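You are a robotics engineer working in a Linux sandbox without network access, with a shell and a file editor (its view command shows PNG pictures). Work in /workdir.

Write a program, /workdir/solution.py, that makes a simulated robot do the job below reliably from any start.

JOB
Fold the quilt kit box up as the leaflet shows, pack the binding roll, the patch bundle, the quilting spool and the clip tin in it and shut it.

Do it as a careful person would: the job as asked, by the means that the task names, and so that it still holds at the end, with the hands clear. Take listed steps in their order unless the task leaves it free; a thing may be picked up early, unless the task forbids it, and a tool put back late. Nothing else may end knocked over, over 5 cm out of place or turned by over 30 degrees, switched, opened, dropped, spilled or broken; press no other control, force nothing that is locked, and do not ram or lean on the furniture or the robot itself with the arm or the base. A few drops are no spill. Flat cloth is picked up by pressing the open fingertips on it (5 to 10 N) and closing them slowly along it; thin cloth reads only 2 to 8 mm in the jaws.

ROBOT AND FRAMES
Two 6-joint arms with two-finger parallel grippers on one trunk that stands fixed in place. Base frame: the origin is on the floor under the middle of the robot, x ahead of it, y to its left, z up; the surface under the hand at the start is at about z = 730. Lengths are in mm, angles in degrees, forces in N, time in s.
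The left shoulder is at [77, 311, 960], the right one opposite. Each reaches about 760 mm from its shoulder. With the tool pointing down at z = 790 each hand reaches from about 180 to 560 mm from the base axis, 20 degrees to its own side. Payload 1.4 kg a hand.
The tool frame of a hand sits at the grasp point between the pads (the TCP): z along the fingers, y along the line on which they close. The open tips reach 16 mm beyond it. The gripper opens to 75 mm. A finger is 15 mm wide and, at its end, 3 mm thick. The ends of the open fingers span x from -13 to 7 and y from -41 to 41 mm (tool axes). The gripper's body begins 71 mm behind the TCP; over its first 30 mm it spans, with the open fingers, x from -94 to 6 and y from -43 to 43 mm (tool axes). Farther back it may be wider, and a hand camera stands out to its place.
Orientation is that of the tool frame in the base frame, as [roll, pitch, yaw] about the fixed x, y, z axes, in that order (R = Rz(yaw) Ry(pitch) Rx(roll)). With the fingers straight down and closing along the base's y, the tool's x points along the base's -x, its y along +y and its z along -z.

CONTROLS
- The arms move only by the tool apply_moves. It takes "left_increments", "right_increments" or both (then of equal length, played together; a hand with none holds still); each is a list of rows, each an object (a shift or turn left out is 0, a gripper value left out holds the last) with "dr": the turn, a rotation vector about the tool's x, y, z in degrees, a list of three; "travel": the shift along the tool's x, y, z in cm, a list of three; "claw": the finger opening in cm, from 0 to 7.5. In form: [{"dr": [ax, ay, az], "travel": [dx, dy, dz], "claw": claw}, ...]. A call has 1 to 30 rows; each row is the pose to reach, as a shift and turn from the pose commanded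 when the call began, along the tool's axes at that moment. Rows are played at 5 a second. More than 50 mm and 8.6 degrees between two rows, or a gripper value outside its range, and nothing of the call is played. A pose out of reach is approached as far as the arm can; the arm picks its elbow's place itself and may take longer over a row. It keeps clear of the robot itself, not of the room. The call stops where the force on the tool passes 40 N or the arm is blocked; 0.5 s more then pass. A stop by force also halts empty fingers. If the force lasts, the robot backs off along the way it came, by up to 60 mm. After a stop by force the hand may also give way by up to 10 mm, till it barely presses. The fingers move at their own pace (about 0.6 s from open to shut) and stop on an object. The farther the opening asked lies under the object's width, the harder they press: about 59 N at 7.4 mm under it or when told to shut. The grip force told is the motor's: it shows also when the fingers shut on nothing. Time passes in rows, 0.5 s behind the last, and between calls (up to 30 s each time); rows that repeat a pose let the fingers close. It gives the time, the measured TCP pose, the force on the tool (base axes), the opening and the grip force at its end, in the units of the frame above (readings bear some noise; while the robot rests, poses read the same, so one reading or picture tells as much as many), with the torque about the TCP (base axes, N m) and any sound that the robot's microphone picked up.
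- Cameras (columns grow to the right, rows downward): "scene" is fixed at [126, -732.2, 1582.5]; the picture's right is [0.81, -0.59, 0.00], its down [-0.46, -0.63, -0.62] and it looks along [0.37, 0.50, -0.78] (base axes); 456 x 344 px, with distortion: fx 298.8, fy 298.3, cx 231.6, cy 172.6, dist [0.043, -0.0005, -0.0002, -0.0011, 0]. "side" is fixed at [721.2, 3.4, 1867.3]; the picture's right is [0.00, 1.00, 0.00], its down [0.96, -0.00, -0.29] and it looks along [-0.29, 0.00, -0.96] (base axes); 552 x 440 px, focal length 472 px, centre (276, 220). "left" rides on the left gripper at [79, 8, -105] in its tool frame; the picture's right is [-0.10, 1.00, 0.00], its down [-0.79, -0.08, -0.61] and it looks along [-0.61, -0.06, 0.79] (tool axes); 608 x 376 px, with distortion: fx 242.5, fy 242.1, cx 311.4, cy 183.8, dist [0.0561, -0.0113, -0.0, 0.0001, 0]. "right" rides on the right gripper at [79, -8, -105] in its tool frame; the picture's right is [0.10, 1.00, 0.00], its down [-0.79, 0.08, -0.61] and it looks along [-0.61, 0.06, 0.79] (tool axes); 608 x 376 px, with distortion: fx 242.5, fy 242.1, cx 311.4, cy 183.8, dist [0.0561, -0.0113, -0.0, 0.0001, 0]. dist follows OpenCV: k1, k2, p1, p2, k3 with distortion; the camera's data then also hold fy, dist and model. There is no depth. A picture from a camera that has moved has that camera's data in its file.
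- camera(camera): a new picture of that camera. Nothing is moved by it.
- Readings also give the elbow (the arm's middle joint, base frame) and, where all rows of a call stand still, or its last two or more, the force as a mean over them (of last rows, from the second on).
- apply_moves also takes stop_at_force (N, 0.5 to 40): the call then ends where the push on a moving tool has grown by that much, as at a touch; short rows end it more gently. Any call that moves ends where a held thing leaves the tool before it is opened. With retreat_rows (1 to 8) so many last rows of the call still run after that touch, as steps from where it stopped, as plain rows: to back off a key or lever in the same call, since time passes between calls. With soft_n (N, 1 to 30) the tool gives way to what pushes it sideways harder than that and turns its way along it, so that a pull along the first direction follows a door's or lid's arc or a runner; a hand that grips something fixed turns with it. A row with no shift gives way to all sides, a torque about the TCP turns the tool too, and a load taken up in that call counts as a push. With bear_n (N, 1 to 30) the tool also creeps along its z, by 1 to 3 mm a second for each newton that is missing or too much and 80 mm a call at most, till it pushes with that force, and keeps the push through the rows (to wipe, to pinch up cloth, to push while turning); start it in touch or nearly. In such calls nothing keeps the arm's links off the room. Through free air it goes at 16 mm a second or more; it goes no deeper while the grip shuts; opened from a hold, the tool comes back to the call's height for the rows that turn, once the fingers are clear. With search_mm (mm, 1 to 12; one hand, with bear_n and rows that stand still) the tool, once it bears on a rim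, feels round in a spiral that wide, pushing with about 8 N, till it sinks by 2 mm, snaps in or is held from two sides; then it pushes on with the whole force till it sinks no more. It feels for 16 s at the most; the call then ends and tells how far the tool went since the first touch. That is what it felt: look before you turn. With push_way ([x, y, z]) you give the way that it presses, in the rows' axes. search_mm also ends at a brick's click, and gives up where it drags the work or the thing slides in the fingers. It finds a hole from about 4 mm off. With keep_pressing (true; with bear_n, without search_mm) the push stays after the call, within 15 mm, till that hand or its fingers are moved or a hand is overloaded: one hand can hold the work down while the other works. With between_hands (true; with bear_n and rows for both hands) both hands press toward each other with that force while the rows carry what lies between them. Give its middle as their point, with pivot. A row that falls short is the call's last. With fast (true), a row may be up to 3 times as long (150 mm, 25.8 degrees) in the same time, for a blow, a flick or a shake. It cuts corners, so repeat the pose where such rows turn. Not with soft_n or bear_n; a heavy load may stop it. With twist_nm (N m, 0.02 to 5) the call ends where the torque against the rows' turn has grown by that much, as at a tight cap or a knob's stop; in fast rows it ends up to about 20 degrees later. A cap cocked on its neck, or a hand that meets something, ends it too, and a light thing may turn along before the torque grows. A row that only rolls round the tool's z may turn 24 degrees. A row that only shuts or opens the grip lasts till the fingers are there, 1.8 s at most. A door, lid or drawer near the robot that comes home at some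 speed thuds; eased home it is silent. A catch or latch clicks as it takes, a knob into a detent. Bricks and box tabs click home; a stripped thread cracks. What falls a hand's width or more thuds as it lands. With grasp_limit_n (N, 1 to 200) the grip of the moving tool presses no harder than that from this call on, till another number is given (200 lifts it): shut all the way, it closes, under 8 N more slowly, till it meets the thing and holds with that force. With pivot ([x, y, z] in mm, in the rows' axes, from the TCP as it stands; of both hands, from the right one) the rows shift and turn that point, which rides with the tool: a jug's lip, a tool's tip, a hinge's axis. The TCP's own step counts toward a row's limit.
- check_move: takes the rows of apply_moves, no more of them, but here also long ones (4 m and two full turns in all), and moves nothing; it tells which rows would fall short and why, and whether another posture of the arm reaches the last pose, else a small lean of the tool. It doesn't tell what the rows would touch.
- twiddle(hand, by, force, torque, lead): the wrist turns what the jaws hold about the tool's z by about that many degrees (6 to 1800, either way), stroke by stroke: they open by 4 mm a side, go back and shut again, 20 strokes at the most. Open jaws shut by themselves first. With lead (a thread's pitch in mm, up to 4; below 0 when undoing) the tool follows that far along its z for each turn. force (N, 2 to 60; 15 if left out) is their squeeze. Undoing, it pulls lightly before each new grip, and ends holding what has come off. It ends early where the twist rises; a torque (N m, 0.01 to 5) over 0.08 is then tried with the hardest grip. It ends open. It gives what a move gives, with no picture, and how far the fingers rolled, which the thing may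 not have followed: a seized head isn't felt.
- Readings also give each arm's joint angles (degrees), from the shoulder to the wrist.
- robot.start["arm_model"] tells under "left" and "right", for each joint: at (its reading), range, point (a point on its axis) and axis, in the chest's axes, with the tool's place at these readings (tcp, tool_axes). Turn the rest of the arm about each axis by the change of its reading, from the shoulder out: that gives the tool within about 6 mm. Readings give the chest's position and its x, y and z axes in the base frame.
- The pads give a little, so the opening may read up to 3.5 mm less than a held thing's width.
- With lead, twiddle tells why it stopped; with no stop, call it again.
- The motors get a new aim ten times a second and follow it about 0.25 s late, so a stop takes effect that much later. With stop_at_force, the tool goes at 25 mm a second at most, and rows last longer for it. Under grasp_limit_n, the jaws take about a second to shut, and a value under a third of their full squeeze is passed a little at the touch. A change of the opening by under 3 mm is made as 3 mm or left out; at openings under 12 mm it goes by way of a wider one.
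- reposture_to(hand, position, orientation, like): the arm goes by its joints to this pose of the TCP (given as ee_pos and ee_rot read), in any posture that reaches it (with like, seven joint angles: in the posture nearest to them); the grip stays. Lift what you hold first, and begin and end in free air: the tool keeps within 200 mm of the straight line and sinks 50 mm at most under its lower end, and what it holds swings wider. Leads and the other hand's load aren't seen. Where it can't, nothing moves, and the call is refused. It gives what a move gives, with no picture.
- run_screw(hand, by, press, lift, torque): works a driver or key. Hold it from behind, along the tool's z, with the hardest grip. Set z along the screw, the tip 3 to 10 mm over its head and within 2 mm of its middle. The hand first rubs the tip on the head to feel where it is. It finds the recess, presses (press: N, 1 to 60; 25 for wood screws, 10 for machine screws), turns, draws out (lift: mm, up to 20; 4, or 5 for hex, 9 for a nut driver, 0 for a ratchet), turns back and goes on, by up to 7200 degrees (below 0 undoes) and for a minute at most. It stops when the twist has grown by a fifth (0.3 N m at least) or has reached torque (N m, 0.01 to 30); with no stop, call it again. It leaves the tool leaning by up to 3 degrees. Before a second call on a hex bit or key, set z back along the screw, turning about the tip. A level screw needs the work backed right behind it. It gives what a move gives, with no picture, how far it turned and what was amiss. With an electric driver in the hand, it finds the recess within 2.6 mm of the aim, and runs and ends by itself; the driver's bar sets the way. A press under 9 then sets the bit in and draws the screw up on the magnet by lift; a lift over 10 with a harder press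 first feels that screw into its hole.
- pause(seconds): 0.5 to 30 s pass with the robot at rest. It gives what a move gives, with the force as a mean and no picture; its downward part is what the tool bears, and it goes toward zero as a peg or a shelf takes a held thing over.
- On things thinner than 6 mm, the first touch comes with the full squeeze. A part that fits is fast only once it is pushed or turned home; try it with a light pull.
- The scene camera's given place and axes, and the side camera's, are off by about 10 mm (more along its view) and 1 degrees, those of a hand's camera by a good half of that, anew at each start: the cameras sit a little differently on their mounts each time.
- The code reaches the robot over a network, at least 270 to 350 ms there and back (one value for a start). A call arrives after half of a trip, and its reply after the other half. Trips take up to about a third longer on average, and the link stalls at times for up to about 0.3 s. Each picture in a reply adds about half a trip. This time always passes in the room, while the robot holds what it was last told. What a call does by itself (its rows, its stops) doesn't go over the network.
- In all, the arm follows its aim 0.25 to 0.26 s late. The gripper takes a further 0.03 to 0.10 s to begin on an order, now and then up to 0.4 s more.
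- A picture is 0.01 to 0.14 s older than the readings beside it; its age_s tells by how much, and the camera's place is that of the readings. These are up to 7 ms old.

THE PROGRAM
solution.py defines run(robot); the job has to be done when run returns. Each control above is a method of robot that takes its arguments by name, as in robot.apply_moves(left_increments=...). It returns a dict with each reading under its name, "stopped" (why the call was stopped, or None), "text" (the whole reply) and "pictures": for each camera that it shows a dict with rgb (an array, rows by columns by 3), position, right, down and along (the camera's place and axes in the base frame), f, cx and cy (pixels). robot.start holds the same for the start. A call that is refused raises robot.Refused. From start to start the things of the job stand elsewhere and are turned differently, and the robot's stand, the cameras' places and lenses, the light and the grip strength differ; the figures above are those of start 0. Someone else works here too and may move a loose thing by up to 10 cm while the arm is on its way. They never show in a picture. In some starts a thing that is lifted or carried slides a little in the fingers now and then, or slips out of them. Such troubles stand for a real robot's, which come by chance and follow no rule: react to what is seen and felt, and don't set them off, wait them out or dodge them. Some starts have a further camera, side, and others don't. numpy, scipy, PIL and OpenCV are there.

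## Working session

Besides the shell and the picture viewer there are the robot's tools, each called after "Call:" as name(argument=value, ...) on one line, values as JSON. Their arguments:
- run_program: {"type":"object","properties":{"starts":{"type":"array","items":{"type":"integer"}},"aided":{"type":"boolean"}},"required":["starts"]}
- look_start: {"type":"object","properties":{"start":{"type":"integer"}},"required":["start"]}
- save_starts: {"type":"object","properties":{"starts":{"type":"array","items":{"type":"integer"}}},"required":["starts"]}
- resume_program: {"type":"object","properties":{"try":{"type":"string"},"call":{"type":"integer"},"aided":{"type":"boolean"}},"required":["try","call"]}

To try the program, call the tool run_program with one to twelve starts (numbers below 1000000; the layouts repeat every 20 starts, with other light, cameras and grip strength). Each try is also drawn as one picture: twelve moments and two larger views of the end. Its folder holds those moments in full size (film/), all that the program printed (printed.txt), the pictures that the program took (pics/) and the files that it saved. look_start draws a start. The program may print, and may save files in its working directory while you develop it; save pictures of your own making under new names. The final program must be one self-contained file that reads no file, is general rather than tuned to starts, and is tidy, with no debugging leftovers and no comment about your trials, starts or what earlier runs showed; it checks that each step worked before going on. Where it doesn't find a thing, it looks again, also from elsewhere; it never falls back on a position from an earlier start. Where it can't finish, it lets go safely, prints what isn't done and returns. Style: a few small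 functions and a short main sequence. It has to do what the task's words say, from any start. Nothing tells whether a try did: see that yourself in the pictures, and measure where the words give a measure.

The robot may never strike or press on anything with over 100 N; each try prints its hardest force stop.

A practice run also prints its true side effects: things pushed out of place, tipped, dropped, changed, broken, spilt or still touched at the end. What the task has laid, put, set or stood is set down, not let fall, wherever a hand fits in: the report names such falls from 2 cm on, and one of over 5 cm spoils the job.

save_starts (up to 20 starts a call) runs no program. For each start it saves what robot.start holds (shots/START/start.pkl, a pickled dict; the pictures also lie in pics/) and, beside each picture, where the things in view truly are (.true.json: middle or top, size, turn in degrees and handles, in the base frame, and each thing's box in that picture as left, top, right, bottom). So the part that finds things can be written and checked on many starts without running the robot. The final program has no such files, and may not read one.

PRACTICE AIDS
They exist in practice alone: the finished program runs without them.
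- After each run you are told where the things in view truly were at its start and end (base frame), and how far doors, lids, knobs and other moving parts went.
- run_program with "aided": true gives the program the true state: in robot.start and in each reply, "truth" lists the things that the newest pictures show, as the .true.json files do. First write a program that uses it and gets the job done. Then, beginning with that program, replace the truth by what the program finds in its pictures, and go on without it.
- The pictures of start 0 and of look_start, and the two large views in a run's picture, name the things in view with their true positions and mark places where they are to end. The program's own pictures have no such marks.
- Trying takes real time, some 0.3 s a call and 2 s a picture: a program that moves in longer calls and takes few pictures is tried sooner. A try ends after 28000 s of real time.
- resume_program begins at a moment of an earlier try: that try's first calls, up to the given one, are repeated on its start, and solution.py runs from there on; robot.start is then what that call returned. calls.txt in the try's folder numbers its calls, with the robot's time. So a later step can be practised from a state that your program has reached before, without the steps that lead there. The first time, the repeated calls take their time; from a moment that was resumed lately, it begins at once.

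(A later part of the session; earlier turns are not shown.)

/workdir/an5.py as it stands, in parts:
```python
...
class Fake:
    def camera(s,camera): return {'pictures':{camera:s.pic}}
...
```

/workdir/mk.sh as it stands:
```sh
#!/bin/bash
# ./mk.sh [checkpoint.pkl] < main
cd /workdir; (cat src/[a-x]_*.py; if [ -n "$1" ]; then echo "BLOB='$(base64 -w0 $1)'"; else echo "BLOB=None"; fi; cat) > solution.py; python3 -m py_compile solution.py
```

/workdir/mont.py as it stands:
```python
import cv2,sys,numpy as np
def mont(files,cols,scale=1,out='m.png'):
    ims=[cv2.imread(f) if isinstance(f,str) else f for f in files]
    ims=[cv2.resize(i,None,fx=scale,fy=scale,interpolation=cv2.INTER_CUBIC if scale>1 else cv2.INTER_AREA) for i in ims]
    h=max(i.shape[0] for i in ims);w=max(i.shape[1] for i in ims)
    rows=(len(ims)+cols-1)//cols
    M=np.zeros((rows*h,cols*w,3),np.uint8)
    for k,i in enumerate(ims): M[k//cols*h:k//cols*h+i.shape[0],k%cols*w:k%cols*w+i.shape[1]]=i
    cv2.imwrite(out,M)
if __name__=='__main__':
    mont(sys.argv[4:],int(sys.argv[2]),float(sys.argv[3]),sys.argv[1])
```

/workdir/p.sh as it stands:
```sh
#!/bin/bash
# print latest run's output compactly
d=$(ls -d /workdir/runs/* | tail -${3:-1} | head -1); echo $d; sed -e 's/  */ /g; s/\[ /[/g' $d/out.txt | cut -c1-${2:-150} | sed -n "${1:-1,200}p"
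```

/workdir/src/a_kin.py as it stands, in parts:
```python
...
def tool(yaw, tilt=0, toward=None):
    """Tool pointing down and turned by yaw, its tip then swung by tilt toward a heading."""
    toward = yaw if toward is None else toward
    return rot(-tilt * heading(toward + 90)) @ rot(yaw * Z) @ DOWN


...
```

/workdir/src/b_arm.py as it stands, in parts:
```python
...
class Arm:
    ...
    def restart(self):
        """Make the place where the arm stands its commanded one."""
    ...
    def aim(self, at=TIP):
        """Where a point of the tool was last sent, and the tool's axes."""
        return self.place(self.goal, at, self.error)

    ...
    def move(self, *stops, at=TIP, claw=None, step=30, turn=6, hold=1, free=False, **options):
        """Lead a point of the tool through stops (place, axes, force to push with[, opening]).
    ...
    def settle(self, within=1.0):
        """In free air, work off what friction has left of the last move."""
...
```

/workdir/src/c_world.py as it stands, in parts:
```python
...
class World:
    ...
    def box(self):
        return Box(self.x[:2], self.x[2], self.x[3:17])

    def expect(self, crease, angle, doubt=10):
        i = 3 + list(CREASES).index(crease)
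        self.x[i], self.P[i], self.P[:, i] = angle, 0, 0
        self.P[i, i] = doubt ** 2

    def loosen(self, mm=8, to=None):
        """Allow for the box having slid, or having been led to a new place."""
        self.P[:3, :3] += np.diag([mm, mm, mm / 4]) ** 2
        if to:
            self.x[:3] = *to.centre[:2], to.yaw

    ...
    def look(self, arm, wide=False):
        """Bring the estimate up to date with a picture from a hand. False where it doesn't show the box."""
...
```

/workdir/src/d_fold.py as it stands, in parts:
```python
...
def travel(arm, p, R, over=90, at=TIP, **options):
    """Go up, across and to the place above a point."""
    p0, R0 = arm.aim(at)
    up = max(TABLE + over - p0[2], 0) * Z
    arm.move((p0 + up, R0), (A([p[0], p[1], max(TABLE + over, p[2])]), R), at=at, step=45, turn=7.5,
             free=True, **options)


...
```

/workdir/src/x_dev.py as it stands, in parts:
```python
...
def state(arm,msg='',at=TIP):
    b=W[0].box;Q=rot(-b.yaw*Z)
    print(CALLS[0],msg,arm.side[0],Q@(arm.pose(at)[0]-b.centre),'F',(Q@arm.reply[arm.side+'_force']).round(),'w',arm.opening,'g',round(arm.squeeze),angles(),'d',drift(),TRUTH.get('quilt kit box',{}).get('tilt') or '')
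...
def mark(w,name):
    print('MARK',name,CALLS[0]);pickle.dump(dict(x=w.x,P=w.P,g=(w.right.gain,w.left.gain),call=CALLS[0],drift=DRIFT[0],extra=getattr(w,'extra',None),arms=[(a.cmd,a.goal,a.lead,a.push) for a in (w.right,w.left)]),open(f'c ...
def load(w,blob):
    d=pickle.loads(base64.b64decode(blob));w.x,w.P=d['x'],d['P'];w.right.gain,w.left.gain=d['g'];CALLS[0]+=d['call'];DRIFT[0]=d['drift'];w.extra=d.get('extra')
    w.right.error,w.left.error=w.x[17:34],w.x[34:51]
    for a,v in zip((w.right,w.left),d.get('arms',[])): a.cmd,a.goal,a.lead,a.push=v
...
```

View /workdir/start0/pics/000_side.png

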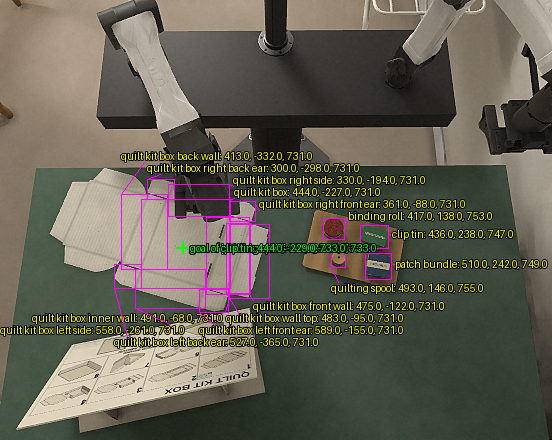

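```bash
cd /workdir && ./p.sh 1,60 200; cat lg.py; python3 - <<'E'
import pickle
L=pickle.load(open('runs/057_start16/log.pkl','rb'))
o=L[-1]['o']
print(o.keys())
for t in o['truth']: print({k:v for k,v in t.items() if k not in('box',)})
E
```

```text
/workdir/runs/057_start16
! 265 right ['right hand out of reach, approached as far as the arm can: row 15 (row 15: the arm would meet the other arm; short by 9.0 mm and 5.0 degrees)']
270 over r [31.7 79.9 62.7] F [1. -6. 8.] w 29.6 g 0 front=87 top=90 inner=43 side-=90 front ear-=89 back ear-=71 side+=90 front ear+=89 back ear+=66 d [-5.9 -1.5 0.5] 
 want (90, 46) push [0.4 1.7 -4.5] 271 r [30.1 82.5 52.4] F [1. -3. 10.] w 30.0 g 0 d [-5.9 -1.5 0.5] 1
 want (89, 38) push [1. 3.2 -10.8] 272 r [30.2 86.3 51.9] F [1. -6. 16.] w 29.6 g 0 inner=50 back=-2 d [-5.9 -0.5 0.5] 6
273 left up l [-55.8 97.6 96.3] F [5. -7. -2.] w 0.0 g 33 front=89 top=95 inner=55 back=0 d [-5.9 6.5 0.5] 
 want (86, 28) push [0.8 0.9 -4.9] 274 r [31.1 97.7 13.3] F [-6. -2. 5.] w 26.9 g 2 inner=61 d [-6.9 12.5 -0.1] 
 want (86, 13) push [0.7 -0.6 -3.9] 275 r [32.8 95.8 11.4] F [0. 1. 8.] w 26.9 g 2 top=97 d [-6.9 12.5 -0.1] 
! 276 right ['stopped in row 3 (right hand): the held thing left the tool; the commanded pose is now the measured one']
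277 close r [29.9 84.3 12.3] F [1. 1. -1.] w 23.0 g 2 top=81 inner=80 d [-9.9 1.5 -0.7] 
278 close r [30.3 83.8 12.3] F [5. 4. -3.] w 19.5 g 3 inner=83 d [-9.9 1.5 -0.7] 
279 close r [29.5 83.9 13.9] F [-4. -3. 0.] w 16.4 g 9 top=76 inner=94 d [-8.9 0.5 -0.7] 
280 close r [30. 83.2 14.8] F [-8. -4. 4.] w 12.9 g 16 top=71 inner=103 d [-8.9 0.5 -1.2] 1
281 close r [29.5 84.2 13.3] F [-8. -5. 3.] w 9.0 g 16 top=73 inner=108 d [-9.9 1.5 -1.2] 
MARK shut 281
282 push r [30. 84.7 13. ] F [-6. -3. 17.] w 9.0 g 22 d [-9.9 1.5 -1.2] 
283 open r [34.3 92.2 9. ] F [7. 4. -4.] w 40.2 g 0 top=76 inner=103 d [-10.9 -0.5 -1.2] 
import pickle,sys,glob,numpy as np
np.set_printoptions(precision=1,suppress=True,linewidth=200)
d=sorted(glob.glob('runs/*'))[-int(sys.argv[1])];L=pickle.load(open(d+'/log.pkl','rb'));keys=sys.argv[2].split(',')
for i,e in enumerate(L):
    o=e['o'];t={x['name'][14:]:x for x in o.get('truth') or []}
    print(i,e['side'][0],round(o['clock'],1),'L',np.array(o['left_ee_pos']),np.array(o['left_force']).round(),'R',np.array(o['right_ee_pos']),np.array(o['right_force']).round(),o['right_opening'],[t[k]['now'] if k in t else None for k in keys],{k:v for k,v in o.items() if 'sound' in k or 'heard' in k})
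dict_keys(['stopped', 'text', 'clock', 'left_ee_pos', 'left_ee_rot', 'left_force', 'left_torque', 'left_opening', 'left_gripper_force', 'left_joint angles', 'left_elbow', 'right_ee_pos', 'right_ee_rot', 'right_force', 'right_torque', 'right_opening', 'right_gripper_force', 'right_joint angles', 'right_elbow', "right joints allow a turn about the tool's z of", 'chest position', 'chest axes', 'stops so far', 'truth'])
{'name': 'quilt kit box', 'centre': [380.0, -218.0, 731.0], 'size': [187.0, 168.0, 3.0], 'yaw': 180.0, 'tilt': 0, 'foot_top_z': [730.0, 733.0]}
{'name': 'binding roll', 'centre': [299.0, 189.0, 753.0], 'size': [48.0, 48.0, 30.0], 'yaw': -90.0, 'tilt': 0, 'foot_top_z': [738.0, 768.0]}
{'name': 'quilt kit box inside', 'top': [380.0, -220.0, 733.0], 'size': [160.0, 131.0], 'yaw': 180.0}
{'name': 'patch bundle', 'centre': [423.0, 125.0, 749.0], 'size': [52.0, 53.0, 21.0], 'yaw': -86.0, 'tilt': 0, 'foot_top_z': [738.0, 759.0]}
{'name': 'quilting spool', 'centre': [326.0, 117.0, 755.0], 'size': [32.0, 32.0, 34.0], 'yaw': -90.0, 'tilt': 0, 'foot_top_z': [738.0, 772.0]}
{'name': 'clip tin', 'centre': [401.0, 195.0, 747.0], 'size': [43.0, 61.0, 19.0], 'yaw': -93.0, 'tilt': 0, 'foot_top_z': [738.0, 757.0]}
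{'name': 'quilt kit box left front ear', 'centre': [446.0, -138.0, 757.0], 'handles': [[423.0, -138.0, 748.0]], 'moves': 'turns', 'axis': [0.03, 0.0, 1.0], 'pivot': [475.0, -138.0, 757.0], 'now': 89.6, 'shut_open': [90.0, 0.0]}
{'name': 'quilt kit box inner wall', 'centre': [381.0, -141.0, 759.0], 'handles': [[381.0, -142.0, 742.0]], 'moves': 'turns', 'axis': [1.0, 0.0, 0.0], 'pivot': [381.0, -141.0, 783.0], 'now': 102.9, 'shut_open': [90.0, 0.0]}
{'name': 'quilt kit box front wall', 'centre': [381.0, -134.0, 757.0], 'moves': 'turns', 'axis': [1.0, 0.0, 0.0], 'pivot': [381.0, -134.0, 731.0], 'now': 89.6, 'shut_open': [90.0, 0.0]}
{'name': 'quilt kit box wall top', 'centre': [381.0, -137.0, 782.0], 'moves': 'turns', 'axis': [1.0, 0.0, 0.0], 'pivot': [381.0, -134.0, 782.0], 'now': 76.1, 'shut_open': [90.0, 0.0]}
{'name': 'quilt kit box right front ear', 'centre': [316.0, -137.0, 757.0], 'handles': [[339.0, -137.0, 754.0]], 'moves': 'turns', 'axis': [0.03, 0.0, -1.0], 'pivot': [287.0, -137.0, 757.0], 'now': 89.6, 'shut_open': [90.0, 0.0]}
{'name': 'quilt kit box left side', 'centre': [475.0, -219.0, 757.0], 'moves': 'turns', 'axis': [0.0, -1.0, 0.0], 'pivot': [474.0, -219.0, 731.0], 'now': 88.5, 'shut_open': [90.0, 0.0]}
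{'name': 'quilt kit box right side', 'centre': [286.0, -218.0, 757.0], 'moves': 'turns', 'axis': [0.0, 1.0, 0.0], 'pivot': [287.0, -218.0, 731.0], 'now': 88.5, 'shut_open': [90.0, 0.0]}
{'name': 'quilt kit box left back ear', 'centre': [449.0, -311.0, 757.0], 'handles': [[429.0, -319.0, 748.0]], 'moves': 'turns', 'axis': [-0.03, 0.0, -1.0], 'pivot': [474.0, -300.0, 757.0], 'now': 66.1, 'shut_open': [90.0, 0.0]}
{'name': 'quilt kit box back wall', 'centre': [380.0, -328.0, 732.0], 'moves': 'turns', 'axis': [-1.0, 0.0, 0.0], 'pivot': [380.0, -303.0, 731.0], 'now': 0.2, 'shut_open': [90.0, 0.0]}
{'name': 'quilt kit box right back ear', 'centre': [312.0, -308.0, 757.0], 'handles': [[333.0, -315.0, 753.0]], 'moves': 'turns', 'axis': [-0.03, 0.0, 1.0], 'pivot': [286.0, -299.0, 757.0], 'now': 70.6, 'shut_open': [90.0, 0.0]}
```

```bash
cd /workdir && python3 - <<'E'
import pickle
L=pickle.load(open('runs/057_start16/log.pkl','rb'))
for e in L[-4:-2]: print(e['o']['text']);print('--')
E
cat runs/057_start16/printed.txt | tail -20; tail -8 runs/057_start16/calls.txt | cut -c1-250; grep -il "click" runs/*/calls.txt runs/*/printed.txt runs/*/out.txt
```

```text
clock: 518.8
left_ee_pos: [327.0, -109.4, 842.6]
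left_ee_rot: [-141.9, -0.3, -171.4]
left_force: [0.4, -0.4, 0.0]
left_torque: [0.02, 0.0, 0.01]
left_opening: 0.0
left_gripper_force: 33.2
left_joint angles: [45.5, 35.3, 0.0, 102.1, 10.3, 68.6, 60.5]
left_elbow: [180.9, 177.2, 1175.1]
right_ee_pos: [412.1, -133.7, 760.7]
right_ee_rot: [-179.7, 0.9, -178.1]
right_force: [-7.6, -4.5, 4.4]
right_torque: [-0.24, -0.03, 0.13]
right_opening: 12.9
right_gripper_force: 15.7
right_joint angles: [23.2, 47.6, 0.0, 88.8, 42.9, 90.6, 21.3]
right_elbow: [258.0, -214.9, 1138.1]
right joints allow a turn about the tool's z of: [90.0, -20.0]
chest position: [0.2, 0.1, 960.2]
chest axes: [[1.0, 0.0, 0.0], [0.0, 1.0, 0.0], [0.0, 0.0, 1.0]]
stops so far: 2, the hardest at 57 N
--
clock: 520.5
left_ee_pos: [327.0, -109.4, 842.6]
left_ee_rot: [-141.9, -0.3, -171.4]
left_force: [-0.1, -0.6, 0.6]
left_torque: [0.0, 0.01, 0.0]
left_opening: 0.0
left_gripper_force: 33.2
left_joint angles: [45.5, 35.3, 0.0, 102.1, 10.3, 68.6, 60.5]
left_elbow: [180.9, 177.2, 1175.1]
right_ee_pos: [411.5, -131.0, 759.2]
right_ee_rot: [-180.0, 0.4, -178.6]
right_force: [-8.0, -5.1, 2.7]
right_torque: [0.01, -0.18, 0.05]
right_opening: 9.0
right_gripper_force: 16.1
right_joint angles: [23.3, 48.2, 0.0, 88.3, 43.2, 90.1, 22.0]
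right_elbow: [259.2, -213.9, 1136.1]
right joints allow a turn about the tool's z of: [90.0, -20.0]
chest position: [0.2, 0.1, 960.2]
chest axes: [[1.0, 0.0, 0.0], [0.0, 1.0, 0.0], [0.0, 0.0, 1.0]]
stops so far: 2, the hardest at 57 N
--
278 515.8 s apply_moves
279 517.5 s apply_moves
280 518.8 s apply_moves
281 520.5 s apply_moves
282 522.1 s apply_moves
283 523.9 s apply_moves
284 524.2 s camera
285 524.7 s camera
```

```bash
cd /workdir
./mk.sh runs/057_start16/ck_shut.pkl <<'EOF'
def main(w):
    R,L=w.right,w.left
    p,Q=R.aim()
    R.move((p,Q,0,30),(p+75*Z,Q,0,30));state(R,'up')
    travel(L,w.box(-30,230,150),tool(0,20,-90));
    for k,a in (('front',89),('top',78),('inner',101)): w.expect(k,a,2)
    for k in ('side+','side-','front ear+','front ear-'): w.expect(k,89,1)
    w.loosen()
    travel(R,w.box(0,0,130),tool(60),claw=75);w.look(R)
    b=w.box;Q=tool(b.yaw+90)
    travel(R,b(0,79,90),Q,claw=75);w.loosen(2);w.look(R);b=w.box
    R.move((b(0,78,62),Q),free=True);R.settle();state(R,'over');mark(w,'ridge')
    for f in (5,10,16,22,28,34):
        R.move((b(0,78,54),Q,-f*Z),step=4);state(R,f'press {f}')
    R.move((b(0,78,54),Q),(b(0,78,75),Q));state(R,'off')
    w.robot.camera(camera='left')
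EOF
```

```text
(no output)
```

Call:
resume_program(try="057_start16", call=281, aided=true)

```text
start 16: the program ran to its end; ended at 550 s after 18 calls; force stops 0; side effects: none; picture: runs/058_start16/film.png
truly, at the start (base frame, mm): quilt kit box middle [431.0, -170.0, 731.0], turned 176.0 degrees; binding roll middle [299.0, 189.0, 753.0], turned -90.0 degrees; quilt kit box inside top [431.0, -172.0, 733.0], turned 176.0 degrees; patch bundle middle [423.0, 125.0, 749.0], turned -86.0 degrees; quilting spool middle [326.0, 117.0, 755.0], turned -90.0 degrees; clip tin middle [401.0, 195.0, 747.0], turned -93.0 degrees; quilt kit box right front ear middle [321.0, -52.0, 731.0], turned to -0.0 degrees (shut 90.0, open 0.0); quilt kit box right side middle [313.0, -161.0, 731.0], turned to 0.0 degrees (shut 90.0, open 0.0); parts board middle [361.0, 157.0, 734.0], turned -90.0 degrees; quilt kit box front wall middle [439.0, -61.0, 731.0], turned to -0.0 degrees (shut 90.0, open 0.0); quilt kit box right back ear middle [305.0, -270.0, 731.0], turned to 0.0 degrees (shut 90.0, open 0.0); quilt kit box wall top middle [441.0, -33.0, 731.0], turned to -0.0 degrees (shut 90.0, open 0.0); quilt kit box inner wall middle [444.0, -5.0, 731.0], turned to -0.0 degrees (shut 90.0, open 0.0); quilt kit box back wall middle [423.0, -279.0, 731.0], turned to -0.0 degrees (shut 90.0, open 0.0); quilt kit box right lid wing middle [307.0, -378.0, 731.0], turned to 0.0 degrees (shut 90.0, open 0.0); quilt kit box left front ear middle [558.0, -69.0, 731.0], turned to -0.0 degrees (shut 90.0, open 0.0)
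truly, at the end (base frame, mm): quilt kit box middle [381.0, -215.0, 732.0], turned 180.0 degrees; binding roll middle [299.0, 189.0, 753.0], turned -90.0 degrees; quilt kit box inside top [381.0, -217.0, 733.0], turned 180.0 degrees; patch bundle middle [423.0, 125.0, 749.0], turned -86.0 degrees; quilting spool middle [326.0, 117.0, 755.0], turned -90.0 degrees; clip tin middle [401.0, 195.0, 747.0], turned -93.0 degrees; quilt kit box wall top middle [381.0, -134.0, 783.0], turned to 70.1 degrees (shut 90.0, open 0.0); quilt kit box inner wall middle [381.0, -139.0, 759.0], turned to 107.6 degrees (shut 90.0, open 0.0); quilt kit box front wall middle [381.0, -131.0, 757.0], turned to 89.7 degrees (shut 90.0, open 0.0); quilt kit box right side middle [287.0, -215.0, 757.0], turned to 88.5 degrees (shut 90.0, open 0.0); quilt kit box left side middle [475.0, -216.0, 757.0], turned to 88.3 degrees (shut 90.0, open 0.0); quilt kit box right back ear middle [313.0, -305.0, 757.0], turned to 70.6 degrees (shut 90.0, open 0.0); quilt kit box left back ear middle [449.0, -308.0, 757.0], turned to 66.1 degrees (shut 90.0, open 0.0); parts board middle [361.0, 157.0, 734.0], turned -90.0 degrees; quilt kit box back wall middle [381.0, -325.0, 732.0], turned to 0.0 degrees (shut 90.0, open 0.0); quilt kit box lid middle [380.0, -429.0, 732.0], turned to -0.1 degrees (shut 90.0, open 0.0)
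truly, parts that move: quilt kit box right front ear turns from 90 (shut) to 0 (open) degrees: -0 at the start, -0 to 98.9 on the way, 89.6 at the end; quilt kit box right side turns from 90 (shut) to 0 (open) degrees: 0 at the start, 0 to 90 on the way, 88.5 at the end; quilt kit box front wall turns from 90 (shut) to 0 (open) degrees: -0 at the start, -0 to 91.1 on the way, 89.7 at the end; quilt kit box right back ear turns from 90 (shut) to 0 (open) degrees: 0 at the start, 0 to 71.1 on the way, 70.6 at the end; quilt kit box wall top turns from 90 (shut) to 0 (open) degrees: -0 at the start, -0 to 97 on the way, 70.1 at the end; quilt kit box inner wall turns from 90 (shut) to 0 (open) degrees: -0 at the start, -0 to 108.4 on the way, 107.6 at the end; quilt kit box back wall turns from 90 (shut) to 0 (open) degrees: -0 at the start, -2.2 to 0.8 on the way, 0 at the end; quilt kit box right lid wing turns from 90 (shut) to 0 (open) degrees: 0 at the start, 0 to 0 on the way, 0 at the end
```

```bash
cd /workdir && ./p.sh 1,60 200
```

```text
/workdir/runs/058_start16
282 up r [33. 83.5 89.1] F [1. -0. -2.] w 30.0 g 0 front=90 top=70 inner=108 side-=88 front ear-=90 back ear-=71 side+=88 front ear+=90 back ear+=66 d [-9.9 2.5 -1.2] 
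285 look r 27 0 [380.4 -217.5 -0.3] moved [-2.9 -3.4 -1.2] d [-7.1 6. -0. ] top=78(70) inner=101(108) back ear-=62(71) back ear+=60(66)
285 look r 25 0 [380.4 -217.6 -0.3] moved [-2.9 -3.5 -1.2] d [-7. 6. 0.] top=78(70) inner=101(108) back ear-=62(71) back ear+=60(66)
287 look r 39 0 [379.5 -208.1 -0.2] moved [-3.7 5.9 -1.1] d [-6.2 -3.4 -0.1] front=97(90) top=78(70) inner=101(108) back ear-=62(71) back ear+=60(66)
291 over r [1.5 78.4 61.7] F [2. 1. -3.] w 74.9 g 0 d [-6.2 -3.4 -0.1] 
MARK ridge 291
292 press 5 r [-0.4 77.9 54.5] F [3. 2. 8.] w 74.9 g 0 d [-6.2 -3.4 -0.1] 
293 press 10 r [-0.4 78.3 54.7] F [2. 1. 11.] w 74.9 g 0 d [-6.2 -3.4 -0.1] 
294 press 16 r [-0.4 78.6 54.6] F [2. 0. 17.] w 74.9 g 0 d [-6.2 -3.4 -0.1] 
295 press 22 r [-0.4 78.4 54.4] F [2. 1. 23.] w 74.9 g 0 d [-6.2 -3.4 -0.1] 
296 press 28 r [-2.4 77.1 52.2] F [2. 1. 28.] w 74.9 g 0 d [-6.2 -3.4 -0.1] 
297 press 34 r [-3.3 76.9 50.4] F [4. 2. 32.] w 74.9 g 0 d [-6.2 -3.4 -0.1] 
298 off r [-0.8 76.8 73.6] F [1. -2. -3.] w 74.9 g 0 d [-6.2 -3.4 -0.1] 
```

```bash
cd /workdir && ls runs/058_start16/pics && python3 mont.py m.png 1 2 runs/058_start16/pics/*right.png
```

```text
336_right.json
336_right.png
338_right.json
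338_right.png
351_left.json
351_left.png
```

View /workdir/m.png

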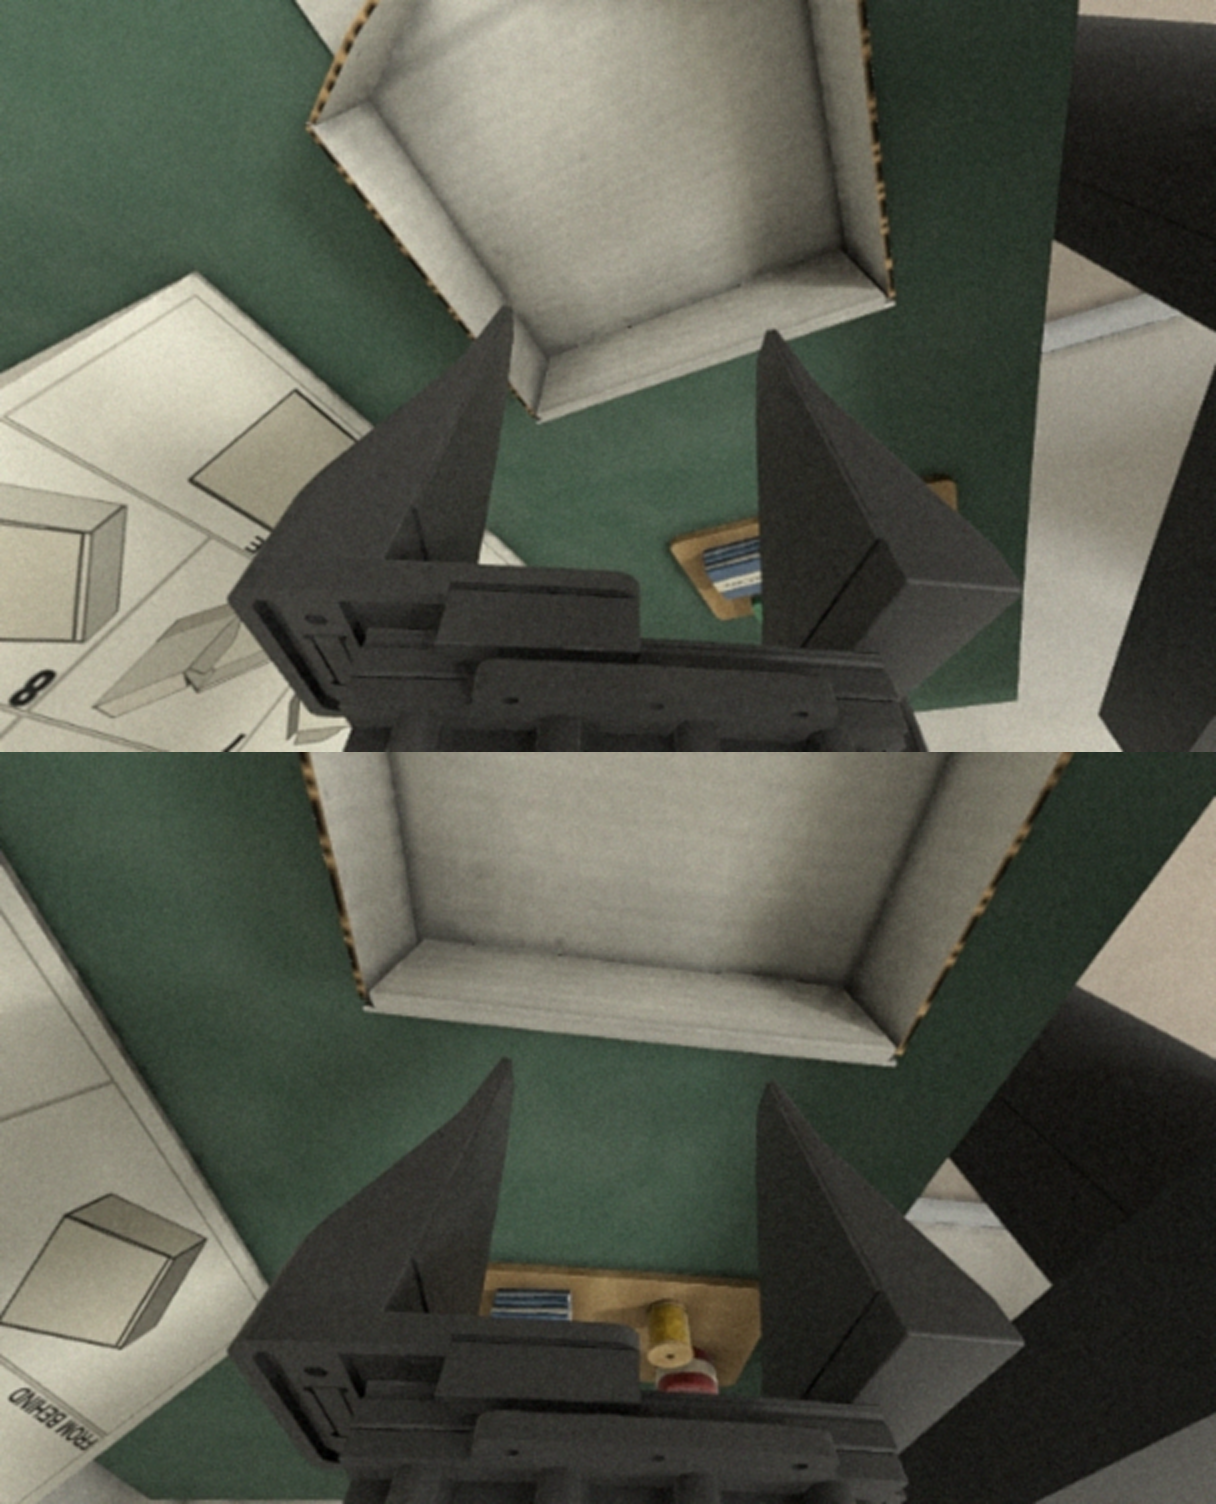

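```bash
cd /workdir && ls runs/042_start16/pics | grep png | tr '\n' ' '; python3 - <<'E'
import glob,cv2,numpy as np
fs=sorted(glob.glob('runs/042_start16/pics/*right.png'))
ims=[cv2.imread(f) for f in fs[:20]]
while len(ims)%4: ims.append(ims[0]*0)
m=np.vstack([np.hstack(ims[i:i+4]) for i in range(0,len(ims),4)])
cv2.imwrite('m.png',cv2.resize(m,None,fx=.6,fy=.6,interpolation=cv2.INTER_AREA))
E
```

```text
000_left.png 000_right.png 000_scene.png 000_side.png 006_right.png 008_right.png 011_right.png 013_right.png 016_right.png 019_right.png 033_right.png 045_right.png 057_right.png 067_right.png 082_right.png 096_right.png 111_right.png 124_right.png 137_right.png 150_right.png 161_right.png 174_right.png 178_left.png 180_left.png 182_left.png 184_left.png 
```

View /workdir/m.png

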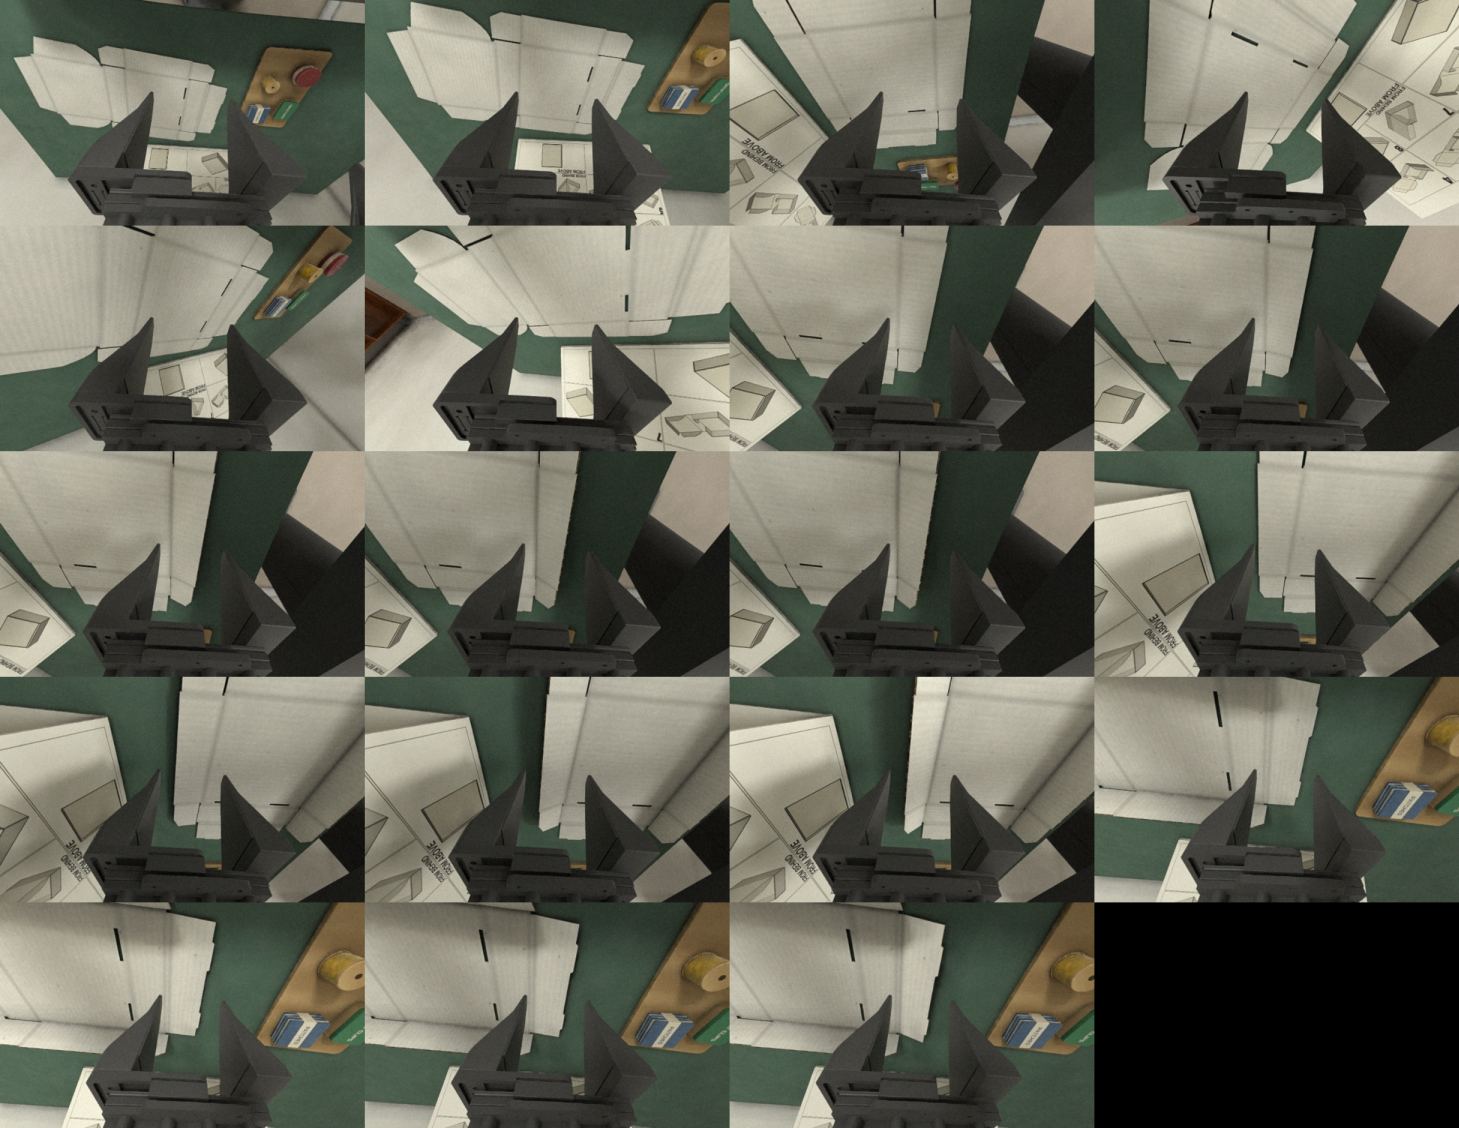

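```bash
cd /workdir && cat > rect2.py <<'E'
import sys,json,cv2,numpy as np
def rect(f,x0,x1,y0,y1,s=5,z=733):
    d=json.load(open(f[:-3]+'json'));im=cv2.imread(f)
    xs,ys=np.mgrid[x0:x1:1/s,y0:y1:1/s];P=np.dstack([xs,ys,xs*0+z])-d['position']
    v=P@np.c_[d['right'],d['down'],d['along']]
    K=np.array([[d['f'],0,d['cx']-.5],[0,d['fy'],d['cy']-.5],[0,0,1]])
    uv=cv2.projectPoints(v.reshape(-1,3),np.zeros(3),np.zeros(3),K,np.array(d['dist']))[0].reshape(*xs.shape,2)
    return cv2.remap(im,uv.astype('f4'),None,cv2.INTER_CUBIC)
if __name__=='__main__':
    cv2.imwrite('m.png',rect(sys.argv[1],*map(float,sys.argv[2:])))
E
python3 rect2.py runs/042_start16/pics/150_right.png 280 480 -180 0 6
```

```text
(no output)
```

View /workdir/m.png

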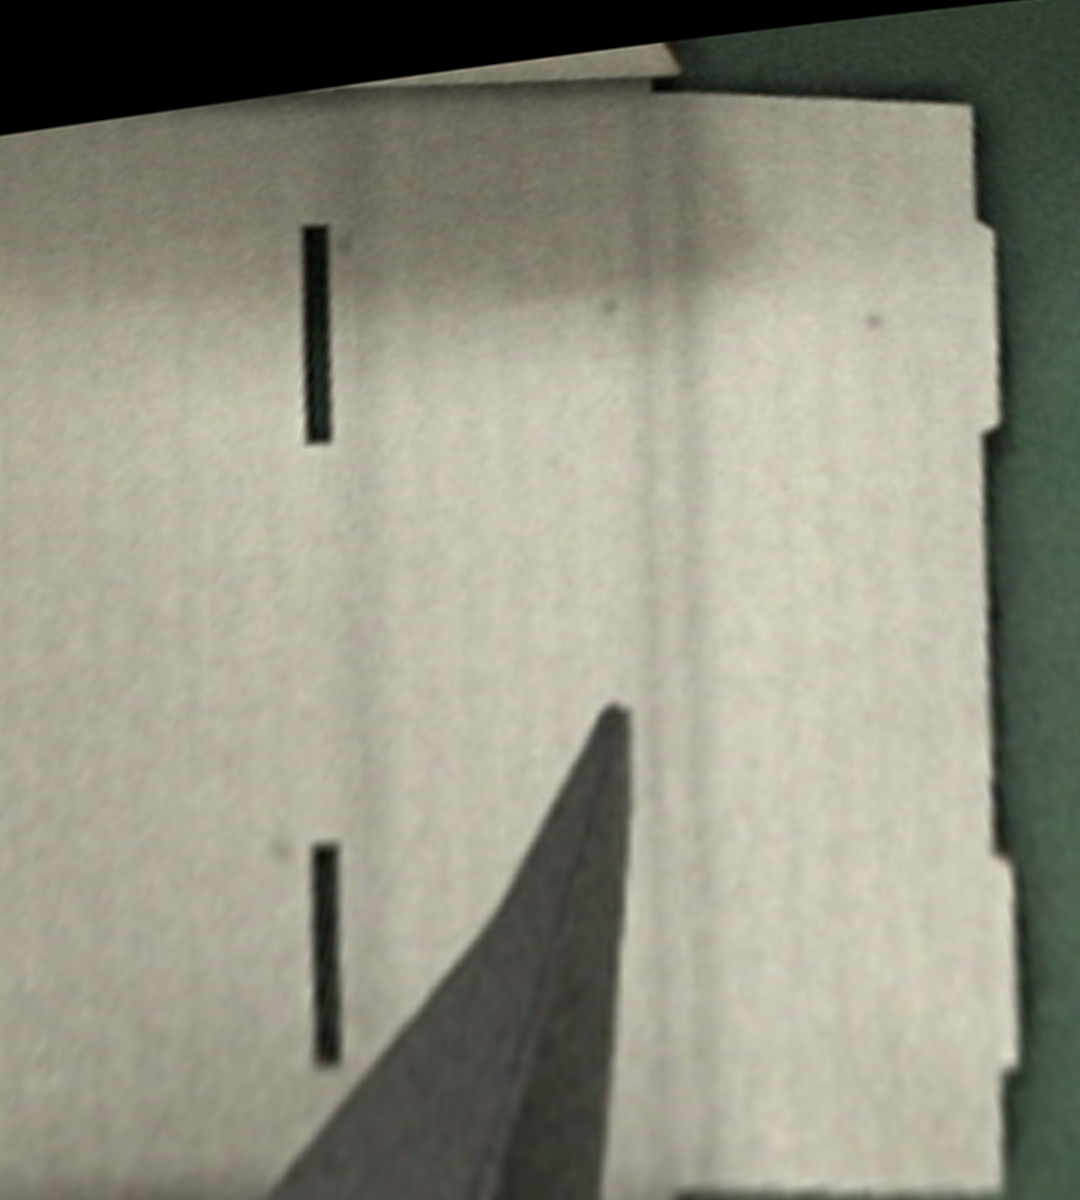

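```bash
cd /workdir && ./mk.sh runs/057_start16/ck_shut.pkl <<'EOF'
def main(w):
    R,L=w.right,w.left
    p,Q=R.aim()
    for o in (12,16,24):
        R.move((p,Q,0,o),hold=2);state(R,'open')
    R.move((p+75*Z,Q,0,30));state(R,'up')
    travel(L,w.box(-30,230,150),tool(0,20,-90));
    for k,a in (('front',89.6),('top',76),('inner',103)): w.expect(k,a,0.5)
    for k in ('side+','side-','front ear+','front ear-'): w.expect(k,89,1)
    w.loosen()
    travel(R,w.box(0,0,130),tool(60),claw=75);w.look(R)
    b=w.box;Q=tool(b.yaw+90)
    travel(R,b(0,79,90),Q,claw=75);w.loosen(2);w.look(R);b=w.box
    R.move((b(0,78,62),Q),free=True);R.settle();state(R,'over');mark(w,'ridge')
    for f in (5,10,16,22,28):
        R.move((b(0,78,54),Q,-f*Z),step=4);state(R,f'press {f}')
    R.move((b(0,78,54),Q),(b(0,78,75),Q));state(R,'off')
EOF
```

```text
(no output)
```

Call:
resume_program(try="057_start16", call=281, aided=true)

```text
start 16: the program ran to its end; ended at 552 s after 19 calls; force stops 0; side effects: none; picture: runs/059_start16/film.png
truly, at the start (base frame, mm): quilt kit box middle [431.0, -170.0, 731.0], turned 176.0 degrees; binding roll middle [299.0, 189.0, 753.0], turned -90.0 degrees; quilt kit box inside top [431.0, -172.0, 733.0], turned 176.0 degrees; patch bundle middle [423.0, 125.0, 749.0], turned -86.0 degrees; quilting spool middle [326.0, 117.0, 755.0], turned -90.0 degrees; clip tin middle [401.0, 195.0, 747.0], turned -93.0 degrees; quilt kit box right front ear middle [321.0, -52.0, 731.0], turned to -0.0 degrees (shut 90.0, open 0.0); quilt kit box right side middle [313.0, -161.0, 731.0], turned to 0.0 degrees (shut 90.0, open 0.0); parts board middle [361.0, 157.0, 734.0], turned -90.0 degrees; quilt kit box front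 wall middle [439.0, -61.0, 731.0], turned to -0.0 degrees (shut 90.0, open 0.0); quilt kit box right back ear middle [305.0, -270.0, 731.0], turned to 0.0 degrees (shut 90.0, open 0.0); quilt kit box wall top middle [441.0, -33.0, 731.0], turned to -0.0 degrees (shut 90.0, open 0.0); quilt kit box inner wall middle [444.0, -5.0, 731.0], turned to -0.0 degrees (shut 90.0, open 0.0); quilt kit box back wall middle [423.0, -279.0, 731.0], turned to -0.0 degrees (shut 90.0, open 0.0); quilt kit box right lid wing middle [307.0, -378.0, 731.0], turned to 0.0 degrees (shut 90.0, open 0.0); quilt kit box left front ear middle [558.0, -69.0, 731.0], turned to -0.0 degrees (shut 90.0, open 0.0)
truly, at the end (base frame, mm): quilt kit box middle [381.0, -215.0, 732.0], turned 180.0 degrees; binding roll middle [299.0, 189.0, 753.0], turned -90.0 degrees; quilt kit box inside top [381.0, -217.0, 733.0], turned 180.0 degrees; patch bundle middle [423.0, 125.0, 749.0], turned -86.0 degrees; quilting spool middle [326.0, 117.0, 755.0], turned -90.0 degrees; clip tin middle [401.0, 195.0, 747.0], turned -93.0 degrees; quilt kit box wall top middle [381.0, -134.0, 783.0], turned to 70.1 degrees (shut 90.0, open 0.0); quilt kit box inner wall middle [381.0, -138.0, 759.0], turned to 107.7 degrees (shut 90.0, open 0.0); quilt kit box front wall middle [381.0, -131.0, 757.0], turned to 89.7 degrees (shut 90.0, open 0.0); quilt kit box right side middle [287.0, -215.0, 757.0], turned to 88.5 degrees (shut 90.0, open 0.0); quilt kit box left side middle [475.0, -216.0, 757.0], turned to 88.3 degrees (shut 90.0, open 0.0); quilt kit box right back ear middle [313.0, -305.0, 757.0], turned to 70.6 degrees (shut 90.0, open 0.0); quilt kit box left back ear middle [449.0, -308.0, 757.0],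 turned to 66.1 degrees (shut 90.0, open 0.0); parts board middle [361.0, 157.0, 734.0], turned -90.0 degrees; quilt kit box back wall middle [381.0, -325.0, 732.0], turned to 0.0 degrees (shut 90.0, open 0.0); quilt kit box lid middle [380.0, -429.0, 732.0], turned to -0.0 degrees (shut 90.0, open 0.0)
truly, parts that move: quilt kit box right front ear turns from 90 (shut) to 0 (open) degrees: -0 at the start, -0 to 89.6 on the way, 89.6 at the end; quilt kit box right side turns from 90 (shut) to 0 (open) degrees: 0 at the start, 0 to 88.5 on the way, 88.5 at the end; quilt kit box front wall turns from 90 (shut) to 0 (open) degrees: -0 at the start, -0 to 89.9 on the way, 89.7 at the end; quilt kit box right back ear turns from 90 (shut) to 0 (open) degrees: 0 at the start, 0 to 70.6 on the way, 70.6 at the end; quilt kit box wall top turns from 90 (shut) to 0 (open) degrees: -0 at the start, -0 to 72.7 on the way, 70.1 at the end; quilt kit box inner wall turns from 90 (shut) to 0 (open) degrees: -0 at the start, -0 to 108.6 on the way, 107.7 at the end; quilt kit box back wall turns from 90 (shut) to 0 (open) degrees: -0 at the start, -0.2 to -0 on the way, 0 at the end; quilt kit box right lid wing turns from 90 (shut) to 0 (open) degrees: 0 at the start, 0 to 0 on the way, 0 at the end
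```

```bash
cd /workdir && ./p.sh 1,60 200; python3 lg.py 1 "front wall,wall top,inner wall" | cut -d']' -f5-
```

```text
/workdir/runs/059_start16
282 open r [28.7 80.7 12.3] F [-6. -5. 2.] w 12.1 g 0 front=90 top=70 inner=109 side-=88 back ear-=71 side+=88 back ear+=66 d [-9.9 2.5 -1.2] 
283 open r [29.2 79.8 13. ] F [0. -0. -0.] w 16.0 g 0 d [-9.9 2.5 -1.2] 
284 open r [29.3 79.7 13. ] F [1. -0. 1.] w 24.2 g 0 d [-9.9 2.5 -1.2] 
285 up r [31.6 83. 89.6] F [-1. -1. -3.] w 30.0 g 0 d [-9.9 2.5 -1.2] 
288 look r 27 0 [380.4 -215.8 -0.3] moved [-2.9 -1.7 -1.2] d [-7. 4.2 -0.1] top=76(70) inner=103(108) back ear-=62(71) back ear+=60(66)
288 look r 27 0 [380.3 -215.8 -0.3] moved [-2.9 -1.7 -1.2] d [-7. 4.2 -0. ] top=76(70) inner=103(108) back ear-=62(71) back ear+=60(66)
290 look r 26 0 [379.5 -214.7 -0.2] moved [-3.7 -0.6 -1.1] d [-6.2 3.2 -0.1] top=76(70) inner=103(108) back ear-=62(71) back ear+=60(66)
290 look r 26 0 [379.4 -214.7 -0.2] moved [-3.8 -0.6 -1.1] d [-6.1 3.2 -0.1] top=76(70) inner=103(108) back ear-=62(71) back ear+=60(66)
294 over r [0.2 77.3 60.6] F [6. 4. -3.] w 74.9 g 0 front ear-=90 d [-9.9 2.5 -1.2] 
MARK ridge 294
295 press 5 r [-0.7 77.5 54.8] F [1. 2. 9.] w 74.5 g 0 d [-9.9 2.5 -1.2] 
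296 press 10 r [-1. 78.1 54.7] F [-1. 0. 13.] w 74.5 g 0 d [-9.9 2.5 -1.2] 
297 press 16 r [-0.8 78.2 54.8] F [-0. 1. 20.] w 74.5 g 0 d [-9.9 2.5 -1.2] 
298 press 22 r [-1.3 77.9 54.5] F [-1. 0. 24.] w 74.5 g 0 d [-9.9 2.5 -1.2] 
299 press 28 r [-3.5 76.4 51.2] F [-2. 0. 29.] w 74.5 g 0 d [-9.9 2.5 -1.2] 
300 off r [0.2 77.1 74.3] F [-1. 0. -3.] w 74.9 g 0 d [-9.9 2.5 -1.2] 
 12.1 [89.8, 69.6, 108.6] {}
 16.0 [89.8, 69.7, 108.5] {}
 24.2 [89.8, 69.7, 108.5] {}
 30.0 [89.8, 69.7, 108.5] {}
 30.0 [89.8, 69.7, 108.5] {}
 74.9 [89.8, 69.7, 108.5] {}
 74.9 [89.8, 69.7, 108.5] {}
 74.9 [89.8, 69.7, 108.5] {}
 74.9 [89.8, 69.7, 108.5] {}
 74.9 [89.8, 69.7, 108.5] {}
 74.9 [89.8, 69.7, 108.5] {}
 74.5 [89.8, 69.9, 108.3] {}
 74.5 [89.8, 69.9, 108.2] {}
 74.5 [89.8, 70.1, 108.0] {}
 74.5 [89.7, 70.2, 107.8] {}
 74.5 [89.7, 70.4, 107.5] {}
 74.9 [89.7, 70.1, 107.7] {}
```

```bash
cd /workdir && ./mk.sh runs/057_start16/ck_shut.pkl <<'EOF'
def main(w):
    R,L=w.right,w.left
    R.restart()
    p,Q=R.aim()
    R.move((p+75*Z,Q,0,40));state(R,'up')
    travel(L,w.box(-30,230,150),tool(0,20,-90));
    w.x[:3]=379.5,-217.5,-0.2
    b=w.box;Q=tool(b.yaw+90)
    travel(R,b(0,79,90),Q,claw=75)
    R.move((b(0,78,62),Q),free=True);R.settle();state(R,'over');mark(w,'ridge')
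    for f in (3,6,10,16,22):
        R.move((b(0,78,54),Q,-f*Z),step=4);state(R,f'press {f}')
    R.move((b(0,78,54),Q),(b(0,78,75),Q));state(R,'off');mark(w,'seated')
EOF
```

```text
(no output)
```

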